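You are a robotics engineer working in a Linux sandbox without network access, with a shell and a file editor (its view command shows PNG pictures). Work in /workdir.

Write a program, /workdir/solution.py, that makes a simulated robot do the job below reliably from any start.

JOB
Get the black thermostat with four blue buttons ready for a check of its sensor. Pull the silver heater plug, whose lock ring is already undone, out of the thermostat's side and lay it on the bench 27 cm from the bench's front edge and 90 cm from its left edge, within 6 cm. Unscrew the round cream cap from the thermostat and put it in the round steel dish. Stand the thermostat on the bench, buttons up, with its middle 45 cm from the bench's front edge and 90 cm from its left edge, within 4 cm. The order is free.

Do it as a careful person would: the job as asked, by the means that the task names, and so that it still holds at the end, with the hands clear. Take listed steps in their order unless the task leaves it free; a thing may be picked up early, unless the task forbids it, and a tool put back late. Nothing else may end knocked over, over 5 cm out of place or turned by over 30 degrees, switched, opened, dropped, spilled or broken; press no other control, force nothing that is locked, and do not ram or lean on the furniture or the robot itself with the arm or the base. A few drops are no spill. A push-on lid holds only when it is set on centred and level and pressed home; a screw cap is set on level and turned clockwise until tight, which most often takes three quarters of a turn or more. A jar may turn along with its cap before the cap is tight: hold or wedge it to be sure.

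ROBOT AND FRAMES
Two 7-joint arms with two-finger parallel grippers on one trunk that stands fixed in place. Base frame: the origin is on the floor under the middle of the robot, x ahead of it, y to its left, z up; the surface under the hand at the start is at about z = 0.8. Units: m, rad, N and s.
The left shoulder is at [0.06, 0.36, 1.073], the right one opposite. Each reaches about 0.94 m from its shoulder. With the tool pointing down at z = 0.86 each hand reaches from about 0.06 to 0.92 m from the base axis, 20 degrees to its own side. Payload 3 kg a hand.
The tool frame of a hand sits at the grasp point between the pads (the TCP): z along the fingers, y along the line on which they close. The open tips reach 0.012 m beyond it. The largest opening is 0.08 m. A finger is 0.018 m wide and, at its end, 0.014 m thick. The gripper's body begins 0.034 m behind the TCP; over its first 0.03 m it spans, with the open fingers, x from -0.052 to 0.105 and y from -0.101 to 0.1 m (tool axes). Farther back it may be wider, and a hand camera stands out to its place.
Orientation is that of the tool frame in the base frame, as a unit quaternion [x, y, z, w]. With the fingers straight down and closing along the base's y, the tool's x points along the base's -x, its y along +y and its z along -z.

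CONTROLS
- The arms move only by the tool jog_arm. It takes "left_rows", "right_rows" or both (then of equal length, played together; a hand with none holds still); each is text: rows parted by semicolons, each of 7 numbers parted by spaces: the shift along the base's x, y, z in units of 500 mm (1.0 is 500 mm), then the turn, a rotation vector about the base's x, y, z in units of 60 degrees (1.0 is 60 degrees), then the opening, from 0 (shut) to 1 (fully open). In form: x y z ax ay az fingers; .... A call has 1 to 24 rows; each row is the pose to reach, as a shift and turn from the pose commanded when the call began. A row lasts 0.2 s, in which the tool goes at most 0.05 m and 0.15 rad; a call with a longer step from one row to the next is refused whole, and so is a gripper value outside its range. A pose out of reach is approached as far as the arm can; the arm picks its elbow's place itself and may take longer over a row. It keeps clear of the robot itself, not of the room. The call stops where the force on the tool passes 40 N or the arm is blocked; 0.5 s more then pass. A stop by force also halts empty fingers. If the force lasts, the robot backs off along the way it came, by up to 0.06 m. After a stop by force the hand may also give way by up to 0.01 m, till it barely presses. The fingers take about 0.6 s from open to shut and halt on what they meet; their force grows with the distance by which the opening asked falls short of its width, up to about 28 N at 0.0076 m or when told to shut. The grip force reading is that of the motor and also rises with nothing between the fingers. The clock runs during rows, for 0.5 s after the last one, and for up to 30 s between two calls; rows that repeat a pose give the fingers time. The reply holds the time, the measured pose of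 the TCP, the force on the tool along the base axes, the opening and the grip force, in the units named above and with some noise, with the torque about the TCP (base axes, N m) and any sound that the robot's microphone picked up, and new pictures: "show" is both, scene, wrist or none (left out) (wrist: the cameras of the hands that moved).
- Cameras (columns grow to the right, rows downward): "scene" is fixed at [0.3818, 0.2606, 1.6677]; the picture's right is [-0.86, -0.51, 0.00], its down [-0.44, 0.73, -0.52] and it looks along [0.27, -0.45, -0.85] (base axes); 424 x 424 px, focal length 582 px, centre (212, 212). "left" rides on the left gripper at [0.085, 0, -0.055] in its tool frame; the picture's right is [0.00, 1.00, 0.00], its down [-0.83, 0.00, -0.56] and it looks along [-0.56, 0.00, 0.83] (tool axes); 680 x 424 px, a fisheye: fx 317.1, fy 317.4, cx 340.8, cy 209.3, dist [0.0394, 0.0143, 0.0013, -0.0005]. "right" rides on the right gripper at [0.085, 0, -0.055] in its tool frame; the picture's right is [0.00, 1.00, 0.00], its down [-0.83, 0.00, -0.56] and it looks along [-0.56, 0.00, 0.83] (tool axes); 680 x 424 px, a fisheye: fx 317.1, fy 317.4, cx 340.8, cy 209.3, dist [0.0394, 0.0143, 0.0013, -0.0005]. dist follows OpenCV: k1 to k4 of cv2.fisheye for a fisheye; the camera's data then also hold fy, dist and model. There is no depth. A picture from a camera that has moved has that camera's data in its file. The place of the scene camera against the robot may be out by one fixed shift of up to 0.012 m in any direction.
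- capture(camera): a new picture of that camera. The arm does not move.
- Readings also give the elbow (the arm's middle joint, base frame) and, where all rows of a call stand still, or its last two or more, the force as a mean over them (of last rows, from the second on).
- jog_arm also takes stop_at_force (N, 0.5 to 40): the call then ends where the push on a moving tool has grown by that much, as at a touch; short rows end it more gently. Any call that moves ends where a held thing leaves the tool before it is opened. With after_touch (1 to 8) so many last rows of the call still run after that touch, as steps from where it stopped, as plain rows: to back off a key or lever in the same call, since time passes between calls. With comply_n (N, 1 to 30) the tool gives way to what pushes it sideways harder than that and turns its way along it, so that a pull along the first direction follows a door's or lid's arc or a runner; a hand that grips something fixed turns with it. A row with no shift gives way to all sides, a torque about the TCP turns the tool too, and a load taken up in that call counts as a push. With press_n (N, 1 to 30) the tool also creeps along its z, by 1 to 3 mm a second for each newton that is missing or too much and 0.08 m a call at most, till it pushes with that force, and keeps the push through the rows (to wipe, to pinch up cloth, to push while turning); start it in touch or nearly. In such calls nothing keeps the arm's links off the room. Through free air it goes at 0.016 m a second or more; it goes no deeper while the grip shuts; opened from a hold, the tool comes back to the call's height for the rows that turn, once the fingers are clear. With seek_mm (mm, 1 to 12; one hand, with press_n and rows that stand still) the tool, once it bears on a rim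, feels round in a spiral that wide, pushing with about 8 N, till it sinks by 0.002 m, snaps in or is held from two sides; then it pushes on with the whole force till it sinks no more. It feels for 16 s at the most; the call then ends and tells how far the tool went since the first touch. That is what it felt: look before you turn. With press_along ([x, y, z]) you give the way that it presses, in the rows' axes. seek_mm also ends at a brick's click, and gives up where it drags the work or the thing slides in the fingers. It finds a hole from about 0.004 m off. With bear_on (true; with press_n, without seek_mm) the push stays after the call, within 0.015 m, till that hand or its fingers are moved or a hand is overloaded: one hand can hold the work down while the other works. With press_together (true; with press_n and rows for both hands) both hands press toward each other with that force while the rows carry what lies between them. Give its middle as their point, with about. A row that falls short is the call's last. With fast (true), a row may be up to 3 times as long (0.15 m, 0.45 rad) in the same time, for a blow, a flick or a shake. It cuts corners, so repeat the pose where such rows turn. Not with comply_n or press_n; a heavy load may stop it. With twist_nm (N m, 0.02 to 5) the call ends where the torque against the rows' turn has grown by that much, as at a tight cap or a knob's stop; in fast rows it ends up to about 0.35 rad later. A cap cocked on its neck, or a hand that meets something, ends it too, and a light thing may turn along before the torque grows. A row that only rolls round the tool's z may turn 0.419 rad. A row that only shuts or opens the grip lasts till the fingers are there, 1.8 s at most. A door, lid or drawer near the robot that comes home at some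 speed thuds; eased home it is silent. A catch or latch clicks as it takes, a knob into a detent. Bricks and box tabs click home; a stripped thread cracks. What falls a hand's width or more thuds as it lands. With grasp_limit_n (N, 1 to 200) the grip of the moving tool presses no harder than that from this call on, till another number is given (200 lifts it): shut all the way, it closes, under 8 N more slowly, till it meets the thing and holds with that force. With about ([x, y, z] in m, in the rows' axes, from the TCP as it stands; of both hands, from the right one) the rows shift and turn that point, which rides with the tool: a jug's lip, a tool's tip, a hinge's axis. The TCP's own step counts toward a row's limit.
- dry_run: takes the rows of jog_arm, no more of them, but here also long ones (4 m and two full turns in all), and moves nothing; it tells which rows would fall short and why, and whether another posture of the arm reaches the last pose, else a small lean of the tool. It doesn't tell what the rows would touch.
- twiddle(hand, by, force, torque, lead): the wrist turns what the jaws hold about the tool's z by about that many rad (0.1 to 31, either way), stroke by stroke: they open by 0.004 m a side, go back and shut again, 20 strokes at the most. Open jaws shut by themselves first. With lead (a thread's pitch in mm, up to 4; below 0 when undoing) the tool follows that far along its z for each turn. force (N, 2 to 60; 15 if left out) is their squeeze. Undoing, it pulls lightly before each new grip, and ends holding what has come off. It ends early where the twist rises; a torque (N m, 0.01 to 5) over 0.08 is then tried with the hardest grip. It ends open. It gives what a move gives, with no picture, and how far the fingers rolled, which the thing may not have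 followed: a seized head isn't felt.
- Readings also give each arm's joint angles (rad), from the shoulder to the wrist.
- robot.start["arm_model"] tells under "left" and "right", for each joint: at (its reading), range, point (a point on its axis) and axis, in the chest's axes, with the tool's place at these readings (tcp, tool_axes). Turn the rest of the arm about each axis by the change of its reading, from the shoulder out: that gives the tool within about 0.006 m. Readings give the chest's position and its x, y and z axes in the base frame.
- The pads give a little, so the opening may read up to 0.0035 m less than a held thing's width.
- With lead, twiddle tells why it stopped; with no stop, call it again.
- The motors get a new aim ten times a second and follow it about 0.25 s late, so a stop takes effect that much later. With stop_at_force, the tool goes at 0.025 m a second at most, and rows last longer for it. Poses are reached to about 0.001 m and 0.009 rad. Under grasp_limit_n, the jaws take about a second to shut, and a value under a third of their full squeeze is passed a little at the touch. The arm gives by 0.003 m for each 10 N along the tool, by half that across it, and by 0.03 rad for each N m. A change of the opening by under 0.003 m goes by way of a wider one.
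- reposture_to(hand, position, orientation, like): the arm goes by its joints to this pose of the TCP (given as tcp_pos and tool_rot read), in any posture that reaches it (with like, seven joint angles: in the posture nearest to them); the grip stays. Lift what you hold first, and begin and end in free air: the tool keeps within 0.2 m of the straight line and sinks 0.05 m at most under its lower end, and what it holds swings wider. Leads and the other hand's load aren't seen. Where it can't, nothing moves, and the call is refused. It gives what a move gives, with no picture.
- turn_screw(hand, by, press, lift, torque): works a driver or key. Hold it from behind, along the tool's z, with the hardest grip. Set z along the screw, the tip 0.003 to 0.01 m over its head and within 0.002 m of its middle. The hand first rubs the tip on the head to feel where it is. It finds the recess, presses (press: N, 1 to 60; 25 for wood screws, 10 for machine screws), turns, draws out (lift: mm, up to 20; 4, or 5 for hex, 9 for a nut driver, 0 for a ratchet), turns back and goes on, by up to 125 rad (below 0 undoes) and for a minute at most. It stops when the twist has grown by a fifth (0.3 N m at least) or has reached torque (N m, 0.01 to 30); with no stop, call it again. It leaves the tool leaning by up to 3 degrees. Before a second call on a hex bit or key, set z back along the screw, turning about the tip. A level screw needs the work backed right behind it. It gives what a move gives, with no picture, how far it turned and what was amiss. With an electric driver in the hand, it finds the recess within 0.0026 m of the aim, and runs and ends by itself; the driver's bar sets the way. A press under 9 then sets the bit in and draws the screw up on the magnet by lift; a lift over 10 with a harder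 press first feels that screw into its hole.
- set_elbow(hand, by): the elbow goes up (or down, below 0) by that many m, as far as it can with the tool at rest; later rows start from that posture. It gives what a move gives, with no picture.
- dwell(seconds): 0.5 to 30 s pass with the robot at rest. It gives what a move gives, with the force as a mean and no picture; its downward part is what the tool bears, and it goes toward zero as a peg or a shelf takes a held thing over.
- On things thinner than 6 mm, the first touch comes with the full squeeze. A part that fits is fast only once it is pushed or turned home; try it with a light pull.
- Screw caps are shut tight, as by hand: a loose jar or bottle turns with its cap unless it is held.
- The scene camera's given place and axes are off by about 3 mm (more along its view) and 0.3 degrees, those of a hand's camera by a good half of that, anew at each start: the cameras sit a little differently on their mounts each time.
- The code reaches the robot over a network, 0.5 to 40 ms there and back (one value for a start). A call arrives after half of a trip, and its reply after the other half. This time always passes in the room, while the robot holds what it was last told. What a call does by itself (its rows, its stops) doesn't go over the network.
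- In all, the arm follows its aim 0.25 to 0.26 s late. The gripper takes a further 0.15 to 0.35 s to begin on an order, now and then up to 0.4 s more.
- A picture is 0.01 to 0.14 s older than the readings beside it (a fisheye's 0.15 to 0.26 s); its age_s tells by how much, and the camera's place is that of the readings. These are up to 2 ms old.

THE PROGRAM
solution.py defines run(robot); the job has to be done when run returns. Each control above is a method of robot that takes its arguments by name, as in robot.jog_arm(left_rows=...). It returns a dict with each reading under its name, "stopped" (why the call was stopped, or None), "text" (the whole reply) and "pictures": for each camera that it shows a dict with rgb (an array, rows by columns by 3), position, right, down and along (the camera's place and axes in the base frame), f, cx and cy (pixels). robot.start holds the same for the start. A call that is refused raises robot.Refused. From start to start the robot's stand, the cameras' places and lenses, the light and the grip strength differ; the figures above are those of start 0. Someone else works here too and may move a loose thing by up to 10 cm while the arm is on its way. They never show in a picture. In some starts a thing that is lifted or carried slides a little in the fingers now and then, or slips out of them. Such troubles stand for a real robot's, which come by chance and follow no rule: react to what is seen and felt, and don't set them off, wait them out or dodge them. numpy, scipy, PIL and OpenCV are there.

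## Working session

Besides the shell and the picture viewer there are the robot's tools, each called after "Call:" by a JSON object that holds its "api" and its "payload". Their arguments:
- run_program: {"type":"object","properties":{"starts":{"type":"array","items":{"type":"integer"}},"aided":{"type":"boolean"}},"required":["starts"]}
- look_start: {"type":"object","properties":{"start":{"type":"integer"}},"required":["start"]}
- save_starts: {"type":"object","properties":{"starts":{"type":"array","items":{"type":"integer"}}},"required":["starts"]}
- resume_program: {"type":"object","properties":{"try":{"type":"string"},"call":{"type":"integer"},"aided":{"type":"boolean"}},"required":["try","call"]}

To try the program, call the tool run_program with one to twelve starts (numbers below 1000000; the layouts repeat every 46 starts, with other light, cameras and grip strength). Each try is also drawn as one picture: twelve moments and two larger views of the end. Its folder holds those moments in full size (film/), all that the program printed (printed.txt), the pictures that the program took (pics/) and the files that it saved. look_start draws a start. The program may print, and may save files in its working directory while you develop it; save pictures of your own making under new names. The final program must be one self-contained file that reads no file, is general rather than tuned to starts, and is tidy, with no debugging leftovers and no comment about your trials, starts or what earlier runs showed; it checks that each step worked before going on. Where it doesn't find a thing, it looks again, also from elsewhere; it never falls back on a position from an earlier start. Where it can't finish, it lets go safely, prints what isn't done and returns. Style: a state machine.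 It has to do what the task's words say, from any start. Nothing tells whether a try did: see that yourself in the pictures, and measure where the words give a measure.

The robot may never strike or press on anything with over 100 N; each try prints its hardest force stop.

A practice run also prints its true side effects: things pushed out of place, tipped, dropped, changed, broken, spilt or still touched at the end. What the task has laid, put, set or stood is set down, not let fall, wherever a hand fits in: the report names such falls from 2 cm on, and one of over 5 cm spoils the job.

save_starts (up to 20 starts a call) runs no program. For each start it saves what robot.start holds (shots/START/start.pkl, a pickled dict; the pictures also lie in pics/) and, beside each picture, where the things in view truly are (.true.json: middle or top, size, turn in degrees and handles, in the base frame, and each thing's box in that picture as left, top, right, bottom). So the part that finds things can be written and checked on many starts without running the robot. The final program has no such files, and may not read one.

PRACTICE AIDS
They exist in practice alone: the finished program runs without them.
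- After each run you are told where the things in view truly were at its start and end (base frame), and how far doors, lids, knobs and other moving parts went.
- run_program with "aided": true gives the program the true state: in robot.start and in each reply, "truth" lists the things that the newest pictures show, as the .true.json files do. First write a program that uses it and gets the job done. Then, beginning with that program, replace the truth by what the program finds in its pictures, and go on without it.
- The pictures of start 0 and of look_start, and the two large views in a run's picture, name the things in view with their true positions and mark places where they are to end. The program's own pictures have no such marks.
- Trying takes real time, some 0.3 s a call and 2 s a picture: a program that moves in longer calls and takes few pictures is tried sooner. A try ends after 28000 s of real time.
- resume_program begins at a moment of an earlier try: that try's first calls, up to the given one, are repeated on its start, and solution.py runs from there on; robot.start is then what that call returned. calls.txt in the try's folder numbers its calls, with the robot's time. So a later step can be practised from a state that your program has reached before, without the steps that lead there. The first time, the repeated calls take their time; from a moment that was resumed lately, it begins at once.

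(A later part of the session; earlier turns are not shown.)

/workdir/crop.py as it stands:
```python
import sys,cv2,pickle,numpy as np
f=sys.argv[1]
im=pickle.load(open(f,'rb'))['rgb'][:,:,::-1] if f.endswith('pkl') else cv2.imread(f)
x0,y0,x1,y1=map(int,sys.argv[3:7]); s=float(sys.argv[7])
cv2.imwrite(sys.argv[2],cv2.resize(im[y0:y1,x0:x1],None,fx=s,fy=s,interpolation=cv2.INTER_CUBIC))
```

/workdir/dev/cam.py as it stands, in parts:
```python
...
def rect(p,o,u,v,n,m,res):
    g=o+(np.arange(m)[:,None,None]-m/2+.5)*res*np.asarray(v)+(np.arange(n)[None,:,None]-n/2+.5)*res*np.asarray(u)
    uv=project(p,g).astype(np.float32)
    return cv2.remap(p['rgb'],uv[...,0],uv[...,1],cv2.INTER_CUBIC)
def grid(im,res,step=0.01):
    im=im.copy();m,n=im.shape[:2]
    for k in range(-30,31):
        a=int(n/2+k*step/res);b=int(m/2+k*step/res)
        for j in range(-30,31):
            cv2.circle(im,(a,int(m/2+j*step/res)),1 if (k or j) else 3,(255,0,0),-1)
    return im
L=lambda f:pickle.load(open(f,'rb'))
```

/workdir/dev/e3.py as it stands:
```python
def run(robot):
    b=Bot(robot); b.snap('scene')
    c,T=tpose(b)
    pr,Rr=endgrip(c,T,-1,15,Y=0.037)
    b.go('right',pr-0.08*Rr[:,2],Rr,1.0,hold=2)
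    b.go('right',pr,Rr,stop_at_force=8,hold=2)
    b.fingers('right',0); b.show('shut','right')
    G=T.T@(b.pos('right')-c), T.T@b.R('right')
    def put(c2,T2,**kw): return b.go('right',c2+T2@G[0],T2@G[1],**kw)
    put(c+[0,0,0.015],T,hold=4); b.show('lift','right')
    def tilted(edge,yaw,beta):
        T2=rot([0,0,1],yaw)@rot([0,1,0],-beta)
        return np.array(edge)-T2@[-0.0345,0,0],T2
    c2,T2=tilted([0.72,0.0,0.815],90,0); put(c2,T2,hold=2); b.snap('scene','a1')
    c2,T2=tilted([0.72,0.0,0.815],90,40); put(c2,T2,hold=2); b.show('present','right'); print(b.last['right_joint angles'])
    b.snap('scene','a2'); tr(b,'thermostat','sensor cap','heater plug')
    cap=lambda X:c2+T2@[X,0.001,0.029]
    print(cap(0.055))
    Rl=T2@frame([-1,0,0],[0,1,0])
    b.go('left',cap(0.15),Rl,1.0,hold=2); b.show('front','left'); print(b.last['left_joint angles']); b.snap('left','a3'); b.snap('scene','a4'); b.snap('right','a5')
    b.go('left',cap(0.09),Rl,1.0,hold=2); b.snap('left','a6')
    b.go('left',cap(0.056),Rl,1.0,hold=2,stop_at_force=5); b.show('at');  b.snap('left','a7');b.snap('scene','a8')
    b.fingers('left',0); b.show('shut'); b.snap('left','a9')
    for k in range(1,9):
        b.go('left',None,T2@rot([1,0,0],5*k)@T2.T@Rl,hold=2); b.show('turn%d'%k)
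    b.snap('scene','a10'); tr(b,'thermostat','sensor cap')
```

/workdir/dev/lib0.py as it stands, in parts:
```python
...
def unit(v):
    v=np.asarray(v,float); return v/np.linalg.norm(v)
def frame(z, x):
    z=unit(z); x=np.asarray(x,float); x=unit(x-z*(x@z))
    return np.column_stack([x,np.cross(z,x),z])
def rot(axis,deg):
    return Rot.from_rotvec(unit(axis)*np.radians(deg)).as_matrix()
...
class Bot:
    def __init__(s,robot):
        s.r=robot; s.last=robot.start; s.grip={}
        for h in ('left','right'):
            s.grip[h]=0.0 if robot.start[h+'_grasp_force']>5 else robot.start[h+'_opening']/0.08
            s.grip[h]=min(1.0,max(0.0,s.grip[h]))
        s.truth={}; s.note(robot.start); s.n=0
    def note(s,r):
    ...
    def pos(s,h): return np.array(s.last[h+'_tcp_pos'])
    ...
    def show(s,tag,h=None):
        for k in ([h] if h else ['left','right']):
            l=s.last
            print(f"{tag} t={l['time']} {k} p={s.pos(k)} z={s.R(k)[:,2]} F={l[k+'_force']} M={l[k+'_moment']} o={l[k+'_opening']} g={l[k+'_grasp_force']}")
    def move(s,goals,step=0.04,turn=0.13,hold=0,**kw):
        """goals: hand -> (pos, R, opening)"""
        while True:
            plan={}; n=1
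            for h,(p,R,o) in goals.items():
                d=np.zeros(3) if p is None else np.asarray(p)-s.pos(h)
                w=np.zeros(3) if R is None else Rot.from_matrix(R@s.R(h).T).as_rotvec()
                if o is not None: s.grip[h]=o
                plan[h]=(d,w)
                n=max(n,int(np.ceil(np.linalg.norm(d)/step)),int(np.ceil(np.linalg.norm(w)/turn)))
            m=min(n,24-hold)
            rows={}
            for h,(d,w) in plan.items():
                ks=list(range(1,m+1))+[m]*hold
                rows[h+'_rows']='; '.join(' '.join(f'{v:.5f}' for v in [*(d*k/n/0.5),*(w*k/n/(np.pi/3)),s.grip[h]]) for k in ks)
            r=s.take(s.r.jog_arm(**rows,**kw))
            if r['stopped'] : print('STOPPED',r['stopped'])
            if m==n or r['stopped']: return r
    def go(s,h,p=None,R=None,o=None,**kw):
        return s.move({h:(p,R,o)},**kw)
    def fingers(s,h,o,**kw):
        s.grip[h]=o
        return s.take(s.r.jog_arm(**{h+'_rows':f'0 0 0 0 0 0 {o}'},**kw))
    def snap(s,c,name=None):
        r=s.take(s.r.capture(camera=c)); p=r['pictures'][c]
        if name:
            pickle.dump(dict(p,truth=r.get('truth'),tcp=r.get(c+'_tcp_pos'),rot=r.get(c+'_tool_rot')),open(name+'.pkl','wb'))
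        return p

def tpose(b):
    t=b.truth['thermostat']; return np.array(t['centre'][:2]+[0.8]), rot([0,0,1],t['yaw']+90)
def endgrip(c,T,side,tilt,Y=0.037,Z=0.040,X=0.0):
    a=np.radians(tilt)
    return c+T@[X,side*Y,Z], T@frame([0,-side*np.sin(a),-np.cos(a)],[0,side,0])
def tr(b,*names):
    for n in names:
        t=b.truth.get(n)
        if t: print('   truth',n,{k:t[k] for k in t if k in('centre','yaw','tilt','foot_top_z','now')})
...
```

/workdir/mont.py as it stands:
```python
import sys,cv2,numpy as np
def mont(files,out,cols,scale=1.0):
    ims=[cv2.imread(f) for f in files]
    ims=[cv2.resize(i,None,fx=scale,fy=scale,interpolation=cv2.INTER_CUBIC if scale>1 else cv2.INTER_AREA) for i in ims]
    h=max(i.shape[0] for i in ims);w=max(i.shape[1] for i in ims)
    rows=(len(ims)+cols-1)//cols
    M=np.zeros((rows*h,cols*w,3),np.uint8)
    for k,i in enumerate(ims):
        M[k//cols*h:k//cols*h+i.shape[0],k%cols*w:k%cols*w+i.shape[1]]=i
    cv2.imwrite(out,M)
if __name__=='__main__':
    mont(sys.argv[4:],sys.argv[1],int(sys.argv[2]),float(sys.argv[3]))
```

Call:
{"api": "run_program", "payload": {"starts": [4]}}

```text
start 4: the program ran to its end; ended at 24 s after 11 calls; force stops 0; side effects: none; picture: runs/008_start4/film.png
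truly, at the start (base frame, m): heater plug middle [0.714, -0.013, 0.832], turned 104.0 degrees; sensor housing middle [0.762, 0.051, 0.829], slid to 0.0 (shut 0.0, open 0.0); thermostat middle [0.72, 0.05, 0.828], turned -90.0 degrees; fan lock ring middle [0.665, -0.225, 0.808], turned to 360.0 degrees (shut 0.0, open 360.0); fan plug middle [0.666, -0.236, 0.807], turned 11.0 degrees; nut middle [0.508, 0.236, 0.818], turned -40.0 degrees; nut middle [0.498, 0.268, 0.818], turned -70.0 degrees; nut middle [0.472, 0.242, 0.818], turned -90.0 degrees; steel parts dish middle [0.49, 0.25, 0.821], turned -90.0 degrees; heater lock ring middle [0.714, -0.002, 0.832], turned to 360.0 degrees (shut 0.0, open 360.0); heater lead middle [0.695, 0.122, 0.805]; sensor cap middle [0.775, 0.051, 0.829], turned -90.0 degrees; supply lead middle [0.779, -0.009, 0.807]; warming plate middle [0.765, 0.41, 0.808], turned -90.0 degrees; fan lead middle [0.782, -0.432, 0.802]; capacitor middle [0.85, 0.265, 0.807], turned -60.0 degrees
truly, at the end (base frame, m): heater plug middle [0.714, -0.013, 0.832], turned 104.0 degrees; sensor housing middle [0.762, 0.051, 0.829], slid to 0.0 (shut 0.0, open 0.0); thermostat middle [0.72, 0.05, 0.828], turned -90.0 degrees; work bench top [0.75, 0.05, 0.8], turned -90.0 degrees; power button middle [0.713, 0.023, 0.855], slid to -0.0 (shut 0.0, open 0.001); settings button middle [0.728, 0.023, 0.855], slid to -0.0 (shut 0.0, open 0.001); heater lock ring middle [0.714, -0.002, 0.832], turned to 360.0 degrees (shut 0.0, open 360.0); down arrow button middle [0.713, 0.075, 0.855], slid to -0.0 (shut 0.0, open 0.001); up arrow button middle [0.728, 0.075, 0.855], slid to -0.0 (shut 0.0, open 0.001); nut middle [0.508, 0.236, 0.818], turned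 -40.0 degrees; fan lock ring middle [0.665, -0.225, 0.808], turned to 360.0 degrees (shut 0.0, open 360.0); nut middle [0.472, 0.242, 0.818], turned -90.0 degrees; nut middle [0.498, 0.268, 0.818], turned -70.0 degrees; fan plug middle [0.666, -0.236, 0.807], turned 11.0 degrees; steel parts dish middle [0.49, 0.25, 0.821], turned -90.0 degrees; sensor cap middle [0.775, 0.051, 0.829], turned -90.0 degrees
truly, parts that move: sensor housing slides from 0 (shut) to 0 (open) mm: 0 at the start, 0 to 0 on the way, 0 at the end; fan lock ring turns from 0 (shut) to 360 (open) degrees: 360 at the start, 360 to 360 on the way, 360 at the end; heater lock ring turns from 0 (shut) to 360 (open) degrees: 360 at the start, 360 to 360 on the way, 360 at the end; unit button slides from 0 (shut) to 2 (open) mm: -0 at the start, -0 to -0 on the way, -0 at the end; power button slides from 0 (shut) to 1 (open) mm: -0 at the start, -0 to -0 on the way, -0 at the end; settings button slides from 0 (shut) to 1 (open) mm: -0 at the start, -0 to -0 on the way, -0 at the end; down arrow button slides from 0 (shut) to 1 (open) mm: -0 at the start, -0 to -0 on the way, -0 at the end; up arrow button slides from 0 (shut) to 1 (open) mm: -0 at the start, -0 to -0 on the way, -0 at the end
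l t=6.8 left p=[0.5484 0.1881 1.1297] z=[ 0.0025 -0.8272 -0.5619] F=[-0.4, 0.3, -0.1] M=[0.01, -0.02, 0.0] o=0.08 g=0.1
```

```bash
cd /workdir/dev; python3 - <<'E'
from cam import *
D='../runs/008_start4/'
res=0.0004; out=[]
for k in (0,1):
    p=L(D+f'h{k}.pkl')
    out.append(grid(rect(p,p['P']+[0,0,0.06],[-1,0,0],[0,0,-1],650,500,res),res))
cv2.imwrite('../v/a.png',np.hstack(out)[:,:,::-1])
E
```

```text
(no output)
```

View /workdir/v/a.png

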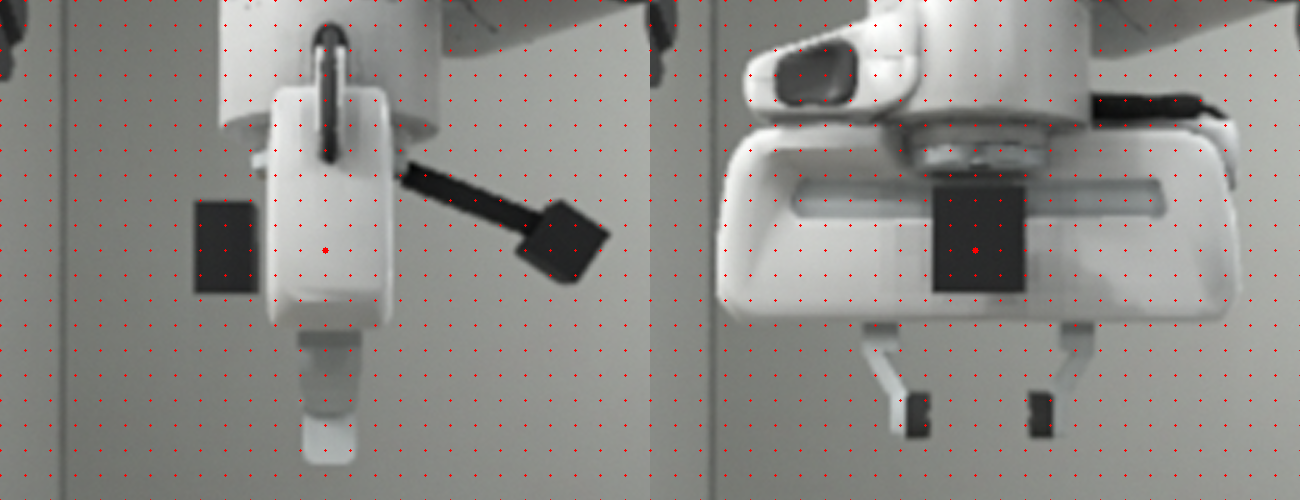

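```bash
cd /workdir/dev; cat > ik.py <<'E'
import pickle, numpy as np
from lib0 import *
from scipy.optimize import least_squares
S=pickle.load(open('/workdir/shots/0/start.pkl','rb')); M=S['arm_model']; CH=np.array([0,0,1.073])
def fk(h,q,pts=False):
    m=M[h]; R=np.eye(3); t=np.zeros(3); P=[]
    for a,p,q0,qi in zip(m['axis'],m['point'],m['at'],q):
        P.append(R@p+t+CH)
        r=Rot.from_rotvec(unit(a)*(qi-q0)).as_matrix(); p=np.array(p)
        t=t+R@(p-r@p); R=R@r
    if pts: return np.array(P)
    return R@m['tcp']+t+CH, R@np.array(m['tool_axes']).T
def ik(h,p,R,q0=None):
    m=M[h]; lo,hi=np.array(m['range']).T
    q0=np.array(m['at']) if q0 is None else q0
    def f(q):
        a,B=fk(h,q); return np.r_[(a-p)*100,Rot.from_matrix(B@R.T).as_rotvec()*20,0.02*(q[2]-0.25),0.01*q[4]]
    lo=lo.copy(); lo[3]=0.5
    r=least_squares(f,np.clip(q0,lo+.03,hi-.03),bounds=(lo+.02,hi-.02))
    return r.x,np.linalg.norm(r.fun[:6])/100
E
python3 - <<'E'
from ik import *
for x in (0.60,0.65,0.70):
  for yaw in (-45,-60,-75,-90):
    T2=rot([0,0,1],yaw)@rot([0,1,0],-42); c2=np.array([x,0.04,0.815])-T2@[-0.0345,0,0]
    p,R=endgrip(c2,T2,1,30,Y=0.038,Z=0.046); q,e=ik('left',p,R)
    s=f'{x} {yaw} L {np.round(q,2)} {e:.3f}'
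    for X,roll in ((0.058,0),(0.058,90),(0.14,45)):
        Ru=T2@rot([1,0,0],roll)@frame([-1,0,0],[0,-1,0]); q,e=ik('right',c2+T2@[X,0,0.029],Ru)
        s+=f' | {np.round(q[[3,4,5,6]],2)} {e:.3f}'
    print(s)
print('goal')
for g in ([0.86,0,0.8],[0.81,-0.05,0.8],[0.87,0.05,0.8],[0.77,-0.05,0.8]):
  for yaw in (0,20,40):
    for a in (20,30):
      p,R=endgrip(np.array(g),rot([0,0,1],yaw),1,a,Y=0.038,Z=0.046); q,e=ik('left',p,R); print(g,yaw,a,np.round(q,2),round(e,3))
E
```

```text
0.6 -45 L [-0.02  0.54  0.4   2.02  1.22  0.64 -3.3 ] 0.000 | [ 1.36  0.52  1.35 -0.6 ] 0.000 | [ 1.36  0.52  1.35 -2.17] 0.000 | [ 1.14  0.48  1.54 -1.34] 0.000
0.6 -60 L [-0.04  0.62  0.4   1.88  0.93  0.84 -3.25] 0.000 | [ 1.64  0.68  1.09 -0.55] 0.000 | [ 1.64  0.68  1.09 -2.12] 0.000 | [ 1.57  0.64  1.25 -1.31] 0.000
0.6 -75 L [-0.02  0.72  0.38  1.7   0.72  1.06 -3.26] 0.000 | [ 1.86  0.89  0.84 -0.53] 0.000 | [ 1.86  0.89  0.84 -2.1 ] 0.000 | [ 1.87  0.85  1.   -1.3 ] 0.000
0.6 -90 L [-2.08 -1.06  2.08  1.7   1.57  1.8   2.06] 0.113 | [ 2.01  1.17  0.62 -0.55] 0.000 | [ 2.01  1.17  0.62 -2.12] 0.000 | [ 2.1   1.11  0.77 -1.3 ] 0.000
0.65 -45 L [-0.06  0.65  0.43  1.85  1.06  0.65 -3.18] 0.000 | [ 0.98  0.45  1.5  -0.52] 0.000 | [ 0.98  0.45  1.5  -2.09] 0.000 | [ 0.52  0.    1.76 -1.13] 0.004
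0.65 -60 L [-0.06  0.74  0.41  1.69  0.81  0.89 -3.16] 0.000 | [ 1.39  0.6   1.18 -0.48] 0.000 | [ 1.39  0.6   1.18 -2.05] 0.000 | [ 1.28  0.57  1.34 -1.24] 0.000
0.65 -75 L [-0.02  0.86  0.38  1.46  0.63  1.14 -3.18] 0.000 | [ 1.66  0.78  0.9  -0.44] 0.000 | [ 1.66  0.78  0.9  -2.01] 0.000 | [ 1.66  0.76  1.04 -1.22] 0.000
0.65 -90 L [-2.2  -1.06  2.16  1.57  1.57  1.72  2.06] 0.126 | [ 1.85  1.01  0.65 -0.44] 0.000 | [ 1.85  1.01  0.65 -2.01] 0.000 | [ 1.93  1.    0.79 -1.22] 0.000
0.7 -45 L [-0.08  0.78  0.45  1.66  0.9   0.68 -3.05] 0.000 | [ 0.52  0.    1.62 -0.36] 0.015 | [ 0.52  0.    1.62 -1.93] 0.015 | [ 0.52  0.    1.65 -1.15] 0.036
0.7 -60 L [-0.05  0.89  0.41  1.45  0.71  0.96 -3.06] 0.000 | [ 1.04  0.52  1.32 -0.39] 0.000 | [ 1.04  0.52  1.32 -1.96] 0.000 | [ 0.84  0.49  1.51 -1.14] 0.000
0.7 -75 L [ 0.01  1.04  0.37  1.13  0.55  1.27 -3.09] 0.000 | [ 1.42  0.67  0.98 -0.36] 0.000 | [ 1.42  0.67  0.98 -1.93] 0.000 | [ 1.41  0.66  1.12 -1.14] 0.000
0.7 -90 L [-2.31 -1.08  2.25  1.45  1.57  1.64  2.06] 0.141 | [ 1.66  0.86  0.69 -0.33] 0.000 | [ 1.66  0.86  0.69 -1.9 ] 0.000 | [ 1.74  0.87  0.82 -1.13] 0.000
goal
[0.86, 0, 0.8] 0 20 [ 0.22  1.37  0.34  0.52 -0.    1.09 -1.3 ] 0.024
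[0.86, 0, 0.8] 0 30 [ 0.14  1.41  0.52  0.52 -0.    1.06 -1.37] 0.019
[0.86, 0, 0.8] 20 20 [ 0.25  1.37  0.29  0.52 -0.    1.04 -0.94] 0.001
[0.86, 0, 0.8] 20 30 [ 0.18  1.21  0.31  0.87  0.2   0.78 -1.09] 0.0
[0.86, 0, 0.8] 40 20 [ 0.25  1.15  0.24  0.94 -0.05  0.76 -0.53] 0.0
[0.86, 0, 0.8] 40 30 [ 0.2   1.08  0.28  1.15  0.08  0.48 -0.66] 0.0
[0.81, -0.05, 0.8] 0 20 [ 0.3   1.36  0.34  0.52 -0.    1.14 -1.22] 0.002
[0.81, -0.05, 0.8] 0 30 [ 0.24  1.26  0.31  0.74  0.24  0.99 -1.37] 0.0
[0.81, -0.05, 0.8] 20 20 [ 0.28  1.11  0.26  1.01  0.04  0.8  -0.87] 0.0
[0.81, -0.05, 0.8] 20 30 [ 0.22  1.06  0.32  1.17  0.21  0.6  -1.05] 0.0
[0.81, -0.05, 0.8] 40 20 [ 0.31  1.02  0.23  1.19 -0.07  0.63 -0.42] 0.0
[0.81, -0.05, 0.8] 40 30 [ 0.27  0.99  0.27  1.34  0.05  0.36 -0.55] 0.0
[0.87, 0.05, 0.8] 0 20 [ 0.16  1.37  0.35  0.52 -0.    1.12 -1.35] 0.021
[0.87, 0.05, 0.8] 0 30 [ 0.08  1.41  0.53  0.52 -0.    1.1  -1.42] 0.017
[0.87, 0.05, 0.8] 20 20 [ 0.18  1.28  0.26  0.67  0.05  1.   -1.01] 0.0
[0.87, 0.05, 0.8] 20 30 [ 0.1   1.18  0.32  0.92  0.22  0.79 -1.17] 0.0
[0.87, 0.05, 0.8] 40 20 [ 0.18  1.11  0.24  1.02 -0.02  0.73 -0.6 ] 0.0
[0.87, 0.05, 0.8] 40 30 [ 0.12  1.06  0.3   1.2   0.12  0.48 -0.75] 0.0
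[0.77, -0.05, 0.8] 0 20 [ 0.26  1.06  0.28  1.09  0.1   0.89 -1.25] 0.0
[0.77, -0.05, 0.8] 0 30 [ 0.19  1.04  0.33  1.17  0.29  0.8  -1.42] 0.0
[0.77, -0.05, 0.8] 20 20 [ 0.27  0.95  0.27  1.31  0.06  0.66 -0.87] 0.0
[0.77, -0.05, 0.8] 20 30 [ 0.2   0.93  0.34  1.42  0.25  0.48 -1.07] 0.0
[0.77, -0.05, 0.8] 40 20 [ 0.31  0.89  0.23  1.43 -0.06  0.51 -0.4 ] 0.0
[0.77, -0.05, 0.8] 40 30 [ 0.26  0.88  0.28  1.55  0.06  0.26 -0.53] 0.0
```

```bash
cd /workdir; cat > dev/e5.py <<'E'
def run(robot):
    b=Bot(robot)
    c,T=tpose(b)
    pl,Rl=endgrip(c,T,1,30,Y=0.038,Z=0.046)
    b.go('right',[0.55,-0.25,1.05])
    b.go('left',pl-0.08*Rl[:,2],Rl,1.0,hold=2)
    b.go('left',pl,Rl,stop_at_force=6,hold=2); b.show('down','left')
    b.fingers('left',0); b.show('shut','left')
    G=T.T@(b.pos('left')-c), T.T@b.R('left')
    def put(c2,T2,**kw): return b.go('left',c2+T2@G[0],T2@G[1],**kw)
    put(c+[0,0,0.015],T,hold=4); b.show('lift','left'); b.snap('left','a1')
    def tilted(edge,yaw,beta):
        T2=rot([0,0,1],yaw)@rot([0,1,0],-beta)
        return np.array(edge)-T2@[-0.0345,0,0],T2
    c2,T2=tilted([0.64,0.05,0.818],-65,42); put(c2,T2,hold=2); b.show('present','left'); print(b.last['left_joint angles'])
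    b.snap('scene','a2'); tr(b,'thermostat','sensor cap','heater plug')
    cap=lambda X:c2+T2@[X,0.001,0.029]
    print(cap(0.055))
    U=lambda roll:T2@rot([1,0,0],roll)@frame([-1,0,0],[0,-1,0])
    ax=T2[:,0]
    b.go('right',cap(0.14),U(0),1.0,hold=2); b.snap('right','a3'); b.snap('scene','a4'); b.snap('left','a5')
    b.go('right',cap(0.14),U(45),1.0,hold=2); b.snap('right','a6')
    b.go('right',cap(0.14),U(0),0.72,hold=2)
    b.go('right',cap(0.057),U(0),0.72,hold=2,stop_at_force=5); b.snap('right','a7')
    X=0.057
    def rep(tag):
        l=b.last; F=T2.T@l['right_force']; M=T2.T@l['right_moment']
        print(tag,'F',np.round(F,1),'M',np.round(M,2),'o',l['right_opening'],'p',T2.T@(b.pos('right')-c2))
    for s in range(6):
        b.fingers('right',0); rep('shut')
        for roll in ([3,6,10,15,25,45,65,88] if s==0 else [30,60,88]):
            r=b.go('right',cap(X),U(roll),hold=2,twist_nm=1.6); rep(f'{s} {roll}')
            if r['stopped']: return
        b.go('right',cap(X+0.003),U(88),hold=3); rep('pull')
        F=np.dot(b.last['right_force'],ax)
        if abs(F)<1.5: break
        b.go('right',cap(X),U(88))
        b.fingers('right',0.72)
        b.go('right',cap(X),U(0),hold=1)
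    b.go('right',cap(X+0.05),U(88),stop_at_force=6); rep('away'); b.snap('right','a8'); b.snap('scene','a9'); tr(b,'thermostat','sensor cap','heater plug')
E
cat dev/lib0.py dev/e5.py > solution.py
```

```text
(no output)
```

Call:
{"api": "run_program", "payload": {"starts": [4], "aided": true}}

```text
start 4: the program ran to its end; ended at 41 s after 30 calls; force stops 0; side effects: thermostat tipped; thermostat is still touched; sensor cap is still touched; picture: runs/009_start4/film.png
truly, at the start (base frame, m): heater plug middle [0.714, -0.013, 0.832], turned 104.0 degrees; sensor housing middle [0.762, 0.051, 0.829], slid to 0.0 (shut 0.0, open 0.0); thermostat middle [0.72, 0.05, 0.828], turned -90.0 degrees; fan lock ring middle [0.665, -0.225, 0.808], turned to 360.0 degrees (shut 0.0, open 360.0); fan plug middle [0.666, -0.236, 0.807], turned 11.0 degrees; nut middle [0.508, 0.236, 0.818], turned -40.0 degrees; nut middle [0.498, 0.268, 0.818], turned -70.0 degrees; nut middle [0.472, 0.242, 0.818], turned -90.0 degrees; steel parts dish middle [0.49, 0.25, 0.821], turned -90.0 degrees; heater lock ring middle [0.714, -0.002, 0.832], turned to 360.0 degrees (shut 0.0, open 360.0); heater lead middle [0.695, 0.122, 0.805]; sensor cap middle [0.775, 0.051, 0.829], turned -90.0 degrees; supply lead middle [0.779, -0.009, 0.807]; warming plate middle [0.765, 0.41, 0.808], turned -90.0 degrees; fan lead middle [0.782, -0.432, 0.802]; capacitor middle [0.85, 0.265, 0.807], turned -60.0 degrees
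truly, at the end (base frame, m): heater plug middle [0.586, 0.018, 0.859], turned -58.0 degrees; sensor housing middle [0.657, 0.014, 0.893], slid to 0.0 (shut 0.0, open 0.0); thermostat middle [0.644, 0.041, 0.864], turned -152.0 degrees; work bench top [0.75, 0.05, 0.8], turned -90.0 degrees; sensor cap middle [0.662, 0.004, 0.902], turned -69.0 degrees; heater lock ring middle [0.595, 0.023, 0.859], turned to 360.0 degrees (shut 0.0, open 360.0); supply lead middle [0.709, 0.02, 0.814]; heater lead middle [0.667, 0.14, 0.808]; nut middle [0.508, 0.236, 0.818], turned -40.0 degrees; fan lock ring middle [0.665, -0.225, 0.808], turned to 360.0 degrees (shut 0.0, open 360.0); fan plug middle [0.666, -0.236, 0.807], turned 11.0 degrees; steel parts dish middle [0.49, 0.25, 0.821], turned -90.0 degrees; nut middle [0.498, 0.268, 0.818], turned -70.0 degrees; nut middle [0.472, 0.242, 0.818], turned -90.0 degrees; capacitor middle [0.85, 0.265, 0.807], turned -60.0 degrees; unit button middle [0.915, -0.12, 0.858], slid to -0.0 (shut 0.0, open 0.002)
truly, parts that move: sensor housing slides from 0 (shut) to 0 (open) mm: 0 at the start, 0 to 0 on the way, 0 at the end; fan lock ring turns from 0 (shut) to 360 (open) degrees: 360 at the start, 360 to 360 on the way, 360 at the end; heater lock ring turns from 0 (shut) to 360 (open) degrees: 360 at the start, 360 to 360 on the way, 360 at the end; fan rotor turns from 0 (shut) to 360 (open) degrees: -0 at the start, -0 to -0 on the way, -0 at the end; socket switch turns from -12 (shut) to 12 (open) degrees: 12 at the start, 12 to 12 on the way, 12 at the end; unit button slides from 0 (shut) to 2 (open) mm: -0 at the start, -0 to -0 on the way, -0 at the end; output socket slides from 0 (shut) to 0 (open) mm: 0 at the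 start, 0 to 0 on the way, 0 at the end
down t=8.6 left p=[0.72   0.0874 0.8466] z=[-0.0014 -0.4988 -0.8667] F=[-0.2, 0.9, -0.4] M=[-0.01, 0.01, 0.0] o=0.08 g=0.1
shut t=10.2 left p=[0.7201 0.0875 0.8467] z=[ 0.0014 -0.4988 -0.8667] F=[-0.7, 0.6, 0.4] M=[0.11, 0.06, -0.02] o=0.0691 g=44.4
lift t=11.8 left p=[0.7196 0.0878 0.8615] z=[-0.001  -0.4985 -0.8669] F=[-0.2, 0.1, -2.2] M=[0.1, 0.02, -0.01] o=0.0691 g=44.2
present t=15.0 left p=[0.6728 0.071  0.8758] z=[-0.2058 -0.7418 -0.6383] F=[-0.4, 0.2, -1.2] M=[0.09, -0.09, 0.01] o=0.0691 g=44.2
[-0.353, 0.867, 0.749, 1.7, 0.445, 0.846, -3.023]
   truth thermostat {'centre': [0.644, 0.044, 0.862], 'yaw': -155.0, 'tilt': 42, 'foot_top_z': [0.818, 0.907]}
   truth sensor cap {'centre': [0.661, 0.008, 0.9], 'yaw': -155.0, 'tilt': 48, 'foot_top_z': [0.878, 0.923]}
   truth heater plug {'centre': [0.584, 0.024, 0.861], 'yaw': -65.0, 'tilt': 90, 'foot_top_z': [0.852, 0.871]}
[0.6608 0.0077 0.8994]
shut F [-0.8  0.5  1.2] M [ 0.03 -0.02 -0.02] o 0.0453 p [0.0567 0.0008 0.0289]
0 3 F [ 0.1  2.5 -0.1] M [-0.52  0.1   0.01] o 0.0453 p [0.0568 0.0012 0.0286]
0 6 F [-0.2  4.6 -3.8] M [-0.66 -0.1  -0.07] o 0.0453 p [0.0572 0.0012 0.0275]
0 10 F [ 0.   4.2 -5.5] M [-0.67 -0.18 -0.14] o 0.0453 p [0.057  0.0008 0.0284]
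0 15 F [-0.   4.9 -5.8] M [-0.52 -0.21 -0.08] o 0.0453 p [0.0576 0.0009 0.0286]
0 25 F [ 0.8  3.7 -6.5] M [-0.22 -0.24 -0.06] o 0.0453 p [0.0573 0.0012 0.0292]
0 45 F [ 0.2  3.7 -6.3] M [ 0.01 -0.18 -0.05] o 0.0453 p [0.057  0.001  0.0295]
0 65 F [ 0.5  3.5 -4.9] M [-0.07 -0.25 -0.13] o 0.0453 p [0.0569 0.0015 0.0289]
0 88 F [ 0.1  6.2 -6.7] M [-0.56 -0.19 -0.17] o 0.0453 p [0.0574 0.001  0.0286]
pull F [-0.9  6.4 -6. ] M [-0.67 -0.34 -0.02] o 0.0453 p [0.0585 0.0006 0.0287]
STOPPED stopped in row 1 (right hand): the force on the tool changed by as much as was asked (hand on the other arm); the commanded pose now lies on the row's line, as far along as the tool got
away F [-0.8  1.9 -0.5] M [-0.17  0.   -0.04] o 0.0449 p [0.0607 0.0003 0.0285]
   truth thermostat {'centre': [0.644, 0.041, 0.864], 'yaw': -152.0, 'tilt': 43, 'foot_top_z': [0.817, 0.911]}
   truth sensor cap {'centre': [0.662, 0.004, 0.902], 'yaw': -69.0, 'tilt': 47, 'foot_top_z': [0.879, 0.925]}
   truth heater plug {'centre': [0.586, 0.018, 0.859], 'yaw': -58.0, 'tilt': 94, 'foot_top_z': [0.848, 0.869]}
```

```bash
cd /workdir; python3 - <<'E'
s=open('dev/lib0.py').read()
s=s.replace("s.truth={}; s.note","s.cmd={h:(s.pos(h),s.R(h)) for h in ('left','right')}\n        s.truth={}; s.note")
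s=s.replace("np.asarray(p)-s.pos(h)","np.asarray(p)-s.cmd[h][0]").replace("R@s.R(h).T","R@s.cmd[h][1].T")
s=s.replace("            if r['stopped'] : print('STOPPED',r['stopped'])\n","""            for h,(d,w) in plan.items():
                s.cmd[h]=(s.cmd[h][0]+d*m/n,Rot.from_rotvec(w*m/n).as_matrix()@s.cmd[h][1])
                if r['stopped'] or np.linalg.norm(s.cmd[h][0]-s.pos(h))>0.01: s.cmd[h]=(s.pos(h),s.R(h))
            if r['stopped'] : print('STOPPED',r['stopped'][:130])
""")
open('dev/lib0.py','w').write(s)
s=open('dev/e5.py').read()
i=s.index("    for s in range(6):")
s=s[:i]+'''    for s in range(12):
        b.fingers('right',0); rep('shut')
        r=b.go('right',cap(X),U(62),hold=2,twist_nm=1.6); rep(f'{s} turned')
        if r['stopped']: return
        r=b.go('right',cap(X+0.012),U(62),stop_at_force=4); rep('pull')
        if not r['stopped']: break
        b.go('right',cap(X),U(62))
        b.fingers('right',0.72)
        b.go('right',cap(X),U(-5),hold=1); rep('back')
    b.go('right',cap(X+0.05),U(62),stop_at_force=6); rep('away'); b.snap('right','a8'); b.snap('scene','a9'); b.snap('left','a10'); tr(b,'thermostat','sensor cap','heater plug')
'''
open('dev/e5.py','w').write(s)
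E
cat dev/lib0.py dev/e5.py > solution.py
```

```text
(no output)
```

Call:
{"api": "run_program", "payload": {"starts": [4], "aided": true}}

```text
start 4: the program ran to its end; ended at 151 s after 93 calls; force stops 0; side effects: thermostat tipped; thermostat is still touched; picture: runs/010_start4/film.png
truly, at the start (base frame, m): heater plug middle [0.714, -0.013, 0.832], turned 104.0 degrees; sensor housing middle [0.762, 0.051, 0.829], slid to 0.0 (shut 0.0, open 0.0); thermostat middle [0.72, 0.05, 0.828], turned -90.0 degrees; fan lock ring middle [0.665, -0.225, 0.808], turned to 360.0 degrees (shut 0.0, open 360.0); fan plug middle [0.666, -0.236, 0.807], turned 11.0 degrees; nut middle [0.508, 0.236, 0.818], turned -40.0 degrees; nut middle [0.498, 0.268, 0.818], turned -70.0 degrees; nut middle [0.472, 0.242, 0.818], turned -90.0 degrees; steel parts dish middle [0.49, 0.25, 0.821], turned -90.0 degrees; heater lock ring middle [0.714, -0.002, 0.832], turned to 360.0 degrees (shut 0.0, open 360.0); heater lead middle [0.695, 0.122, 0.805]; sensor cap middle [0.775, 0.051, 0.829], turned -90.0 degrees; supply lead middle [0.779, -0.009, 0.807]; warming plate middle [0.765, 0.41, 0.808], turned -90.0 degrees; fan lead middle [0.782, -0.432, 0.802]; capacitor middle [0.85, 0.265, 0.807], turned -60.0 degrees
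truly, at the end (base frame, m): heater plug middle [0.59, 0.005, 0.863], turned -54.0 degrees; sensor housing middle [0.661, 0.002, 0.899], slid to -0.0 (shut 0.0, open 0.0); thermostat middle [0.648, 0.029, 0.87], turned -150.0 degrees; work bench top [0.75, 0.05, 0.8], turned -90.0 degrees; sensor cap middle [0.666, -0.009, 0.909], turned -108.0 degrees; heater lock ring middle [0.599, 0.01, 0.864], turned to 360.0 degrees (shut 0.0, open 360.0); supply lead middle [0.715, 0.013, 0.815]; heater lead middle [0.665, 0.136, 0.808]; fan lock ring middle [0.665, -0.225, 0.808], turned to 360.0 degrees (shut 0.0, open 360.0); fan plug middle [0.666, -0.236, 0.807], turned 11.0 degrees; nut middle [0.508, 0.236, 0.818], turned -40.0 degrees; unit button middle [0.915, -0.12, 0.858], slid to -0.0 (shut 0.0, open 0.002); steel parts dish middle [0.49, 0.25, 0.821], turned -90.0 degrees; room thermometer middle [0.921, -0.121, 0.829], turned -102.0 degrees; nut middle [0.472, 0.242, 0.818], turned -90.0 degrees; nut middle [0.498, 0.268, 0.818], turned -70.0 degrees
truly, parts that move: sensor housing slides from 0 (shut) to 0 (open) mm: 0 at the start, 0 to 0 on the way, -0 at the end; fan lock ring turns from 0 (shut) to 360 (open) degrees: 360 at the start, 360 to 360 on the way, 360 at the end; heater lock ring turns from 0 (shut) to 360 (open) degrees: 360 at the start, 360 to 360 on the way, 360 at the end; fan rotor turns from 0 (shut) to 360 (open) degrees: -0 at the start, -0 to -0 on the way, -0 at the end; socket switch turns from -12 (shut) to 12 (open) degrees: 12 at the start, 12 to 12 on the way, 12 at the end; unit button slides from 0 (shut) to 2 (open) mm: -0 at the start, -0 to -0 on the way, -0 at the end; output socket slides from 0 (shut) to 0 (open)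 mm: 0 at the start, 0 to 0 on the way, 0 at the end
d): the force on the tool changed by as much as was asked; the commanded pose now lies on the row's lin
pull F [-0.3 -0.2 -0.5] M [-0.04 -0.02  0.05] o 0.0461 p [0.0586 0.0009 0.0288]
back F [1.5 1.3 0.1] M [ 0.06 -0.06 -0.07] o 0.0579 p [0.0578 0.0016 0.029 ]
shut F [ 1.5 -1.3 -0.9] M [ 0.01 -0.03 -0.01] o 0.0454 p [0.0578 0.0017 0.0284]
8 turned F [ 3.3 -2.   0.6] M [ 0.03 -0.1   0.02] o 0.0454 p [0.0579 0.0017 0.0285]
STOPPED stopped in row 1 (right hand): the force on the tool changed by as much as was asked; the commanded pose now lies on the row's lin
pull F [ 1.2 -0.7  1. ] M [ 0.05  0.06 -0.05] o 0.0454 p [0.0623 0.0011 0.029 ]
back F [5.  2.6 1.1] M [ 0.09 -0.1  -0.06] o 0.057 p [0.0585 0.0022 0.0284]
shut F [ 3.7  1.5 -1.2] M [-0.01 -0.08 -0.04] o 0.0458 p [0.0586 0.0018 0.0278]
9 turned F [ 3.9 -0.   1.1] M [-0.12 -0.18 -0.15] o 0.0458 p [0.0581 0.0014 0.0284]
STOPPED stopped in row 1 (right hand): the force on the tool changed by as much as was asked; the commanded pose now lies on the row's lin
pull F [-1.2 -1.1 -0.1] M [ 0.01  0.01 -0.01] o 0.0458 p [0.0626 0.0009 0.0294]
back F [5.3 3.3 0.8] M [ 0.11 -0.14 -0.07] o 0.0577 p [0.0597 0.0021 0.0278]
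shut F [ 5.9 -0.6  1.3] M [ 0.   -0.12 -0.03] o 0.0449 p [0.0599 0.0021 0.0278]
10 turned F [ 6.1 -1.9  3.4] M [-0.09 -0.2  -0.08] o 0.0449 p [0.0599 0.0019 0.0292]
STOPPED stopped in row 1 (right hand): the force on the tool changed by as much as was asked; the commanded pose now lies on the row's lin
pull F [ 2.6 -1.8  3.2] M [ 0.01 -0.09 -0.05] o 0.0449 p [0.0626 0.0007 0.0292]
back F [4.8 4.1 1.6] M [ 0.11 -0.21 -0.05] o 0.0578 p [0.0604 0.0028 0.0278]
shut F [ 6.8  1.2 -1.4] M [ 0.09 -0.09 -0.01] o 0.0455 p [0.0609 0.0025 0.0266]
11 turned F [ 7.5 -1.   3.3] M [-0.18 -0.24 -0.13] o 0.0455 p [0.0604 0.0018 0.0285]
STOPPED stopped in row 1 (right hand): the force on the tool changed by as much as was asked; the commanded pose now lies on the row's lin
pull F [ 0.5 -1.3  3.2] M [-0.03 -0.04 -0.02] o 0.0455 p [0.0664 0.0008 0.0288]
back F [6.9 3.  0.9] M [ 0.08 -0.18 -0.09] o 0.0578 p [0.0608 0.0038 0.0283]
away F [0.1 0.3 0.3] M [0. 0. 0.] o 0.0576 p [0.1068 0.0011 0.028 ]
   truth thermostat {'centre': [0.648, 0.029, 0.87], 'yaw': -150.0, 'tilt': 43, 'foot_top_z': [0.821, 0.92]}
   truth sensor cap {'centre': [0.666, -0.009, 0.909], 'yaw': -108.0, 'tilt': 48, 'foot_top_z': [0.88, 0.938]}
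   truth heater plug {'centre': [0.59, 0.005, 0.863], 'yaw': -54.0, 'tilt': 96, 'foot_top_z': [0.851, 0.874]}
```

```bash
cd /workdir; D=runs/010_start4; grep -v STOPPED $D/printed.txt | sed -n 4,44p | cut -c1-130; for a in a1 a3 a4 a5 a6 a7 a8 a9 a10; do python3 crop.py $D/$a.pkl v/$a.png 0 0 680 424 0.9; done; python3 mont.py v/a.png 3 1 v/a{1,5,10,3,6,7,8,4,9}.png
```

```text
present t=14.9 left p=[0.6718 0.0725 0.8746] z=[-0.2052 -0.7399 -0.6407] F=[-0.5, 0.1, -1.2] M=[0.09, -0.09, 0.02] o=0.0691 g=44.2
[-0.354, 0.864, 0.747, 1.707, 0.449, 0.843, -3.028]
   truth thermostat {'centre': [0.642, 0.045, 0.861], 'yaw': -155.0, 'tilt': 42, 'foot_top_z': [0.817, 0.906]}
   truth sensor cap {'centre': [0.66, 0.009, 0.899], 'yaw': -155.0, 'tilt': 48, 'foot_top_z': [0.877, 0.922]}
   truth heater plug {'centre': [0.583, 0.025, 0.861], 'yaw': -65.0, 'tilt': 90, 'foot_top_z': [0.851, 0.87]}
[0.6608 0.0077 0.8994]
shut F [-0.1 -0.7  0.4] M [-0.02 -0.01  0.02] o 0.0453 p [0.0569 0.0018 0.0292]
0 turned F [ 2.7  2.  -1.7] M [-0.01 -0.07 -0.01] o 0.0453 p [0.0572 0.0015 0.0269]
pull F [0.3 1.3 0. ] M [-0.08 -0.13  0.02] o 0.0453 p [0.0594 0.0011 0.0275]
back F [-0.4  0.1  0.1] M [ 0.01 -0.    0.  ] o 0.0582 p [0.0564 0.0011 0.0307]
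shut F [ 2.7  0.4 -1.6] M [-0.04 -0.14  0.05] o 0.0457 p [0.0569 0.0009 0.0282]
1 turned F [ 3.  -0.1 -3.1] M [-0.01 -0.08  0.05] o 0.0457 p [0.0571 0.001  0.0283]
pull F [-0.5 -0.3 -1.3] M [ 0.02  0.   -0.04] o 0.0457 p [0.0587 0.0008 0.029 ]
back F [-0.1  0.8 -0.2] M [ 0.    0.03 -0.02] o 0.0576 p [0.0579 0.0018 0.0303]
shut F [ 1.9  1.5 -1.6] M [-0.04 -0.05 -0.02] o 0.0455 p [0.0578 0.0008 0.0298]
2 turned F [ 2.6  0.9 -2.1] M [-0.04 -0.07  0.04] o 0.0455 p [0.0575 0.0009 0.03  ]
pull F [-1.   0.3 -1.3] M [-0.02  0.   -0.01] o 0.0455 p [0.0599 0.0009 0.0306]
back F [ 0.1 -0.1  0.5] M [ 0.02  0.   -0.01] o 0.0573 p [0.0574 0.0011 0.0292]
shut F [ 0.1 -1.   0.8] M [ 0.04  0.02 -0.01] o 0.0455 p [0.0575 0.0012 0.0294]
3 turned F [-0.3 -0.2  1. ] M [-0.02 -0.07  0.24] o 0.0455 p [0.0579 0.0011 0.0298]
pull F [-0.3 -0.4  0.8] M [-0.05 -0.01  0.07] o 0.0455 p [0.0592 0.0011 0.0295]
back F [ 0.1  0.3 -1.1] M [ 0.03 -0.04 -0.01] o 0.0575 p [0.057  0.0014 0.029 ]
shut F [ 0.9  0.5 -0.2] M [-0.04  0.03 -0.02] o 0.0459 p [0.0571 0.0016 0.0288]
4 turned F [ 0.3 -0.7  2. ] M [-0.05 -0.02  0.08] o 0.0459 p [0.057  0.001  0.0293]
pull F [-0.1 -0.1  0.1] M [-0.04 -0.02  0.04] o 0.0459 p [0.0585 0.0015 0.029 ]
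back F [-0.6  0.3 -0.1] M [-0.01  0.    0.01] o 0.0577 p [0.057  0.0006 0.0292]
shut F [ 0.4 -0.7 -0.5] M [-0.    0.05 -0.04] o 0.0452 p [0.057  0.0006 0.0285]
5 turned F [ 1.1 -1.   0.5] M [-0.05 -0.08  0.16] o 0.0452 p [0.0567 0.0008 0.0282]
pull F [-0.2  0.7  0.2] M [0.03 0.   0.08] o 0.0452 p [0.059  0.0006 0.0289]
back F [ 0.5 -0.1 -0. ] M [0.02 0.03 0.01] o 0.057 p [0.0572 0.0009 0.0294]
shut F [-0.5  1.  -0.1] M [ 0.03  0.03 -0.02] o 0.0459 p [0.0574 0.001  0.029 ]
6 turned F [ 0.1 -3.   1.1] M [-0.04 -0.13  0.14] o 0.0459 p [0.0576 0.0008 0.0292]
pull F [-1.3  0.1  1. ] M [-0.05 -0.08  0.11] o 0.0459 p [0.0591 0.0006 0.0296]
back F [ 0.5 -0.4 -0.8] M [ 0.   -0.01  0.03] o 0.0581 p [0.0565 0.001  0.0281]
shut F [ 0.9 -1.   0.4] M [ 0.01 -0.02 -0.02] o 0.0461 p [0.0565 0.0013 0.0284]
7 turned F [ 1.4 -1.9 -0.4] M [ 0.01 -0.23 -0.14] o 0.0461 p [0.0566 0.0012 0.0286]
pull F [-0.3 -0.2 -0.5] M [-0.04 -0.02  0.05] o 0.0461 p [0.0586 0.0009 0.0288]
back F [1.5 1.3 0.1] M [ 0.06 -0.06 -0.07] o 0.0579 p [0.0578 0.0016 0.029 ]
shut F [ 1.5 -1.3 -0.9] M [ 0.01 -0.03 -0.01] o 0.0454 p [0.0578 0.0017 0.0284]
8 turned F [ 3.3 -2.   0.6] M [ 0.03 -0.1   0.02] o 0.0454 p [0.0579 0.0017 0.0285]
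pull F [ 1.2 -0.7  1. ] M [ 0.05  0.06 -0.05] o 0.0454 p [0.0623 0.0011 0.029 ]
```

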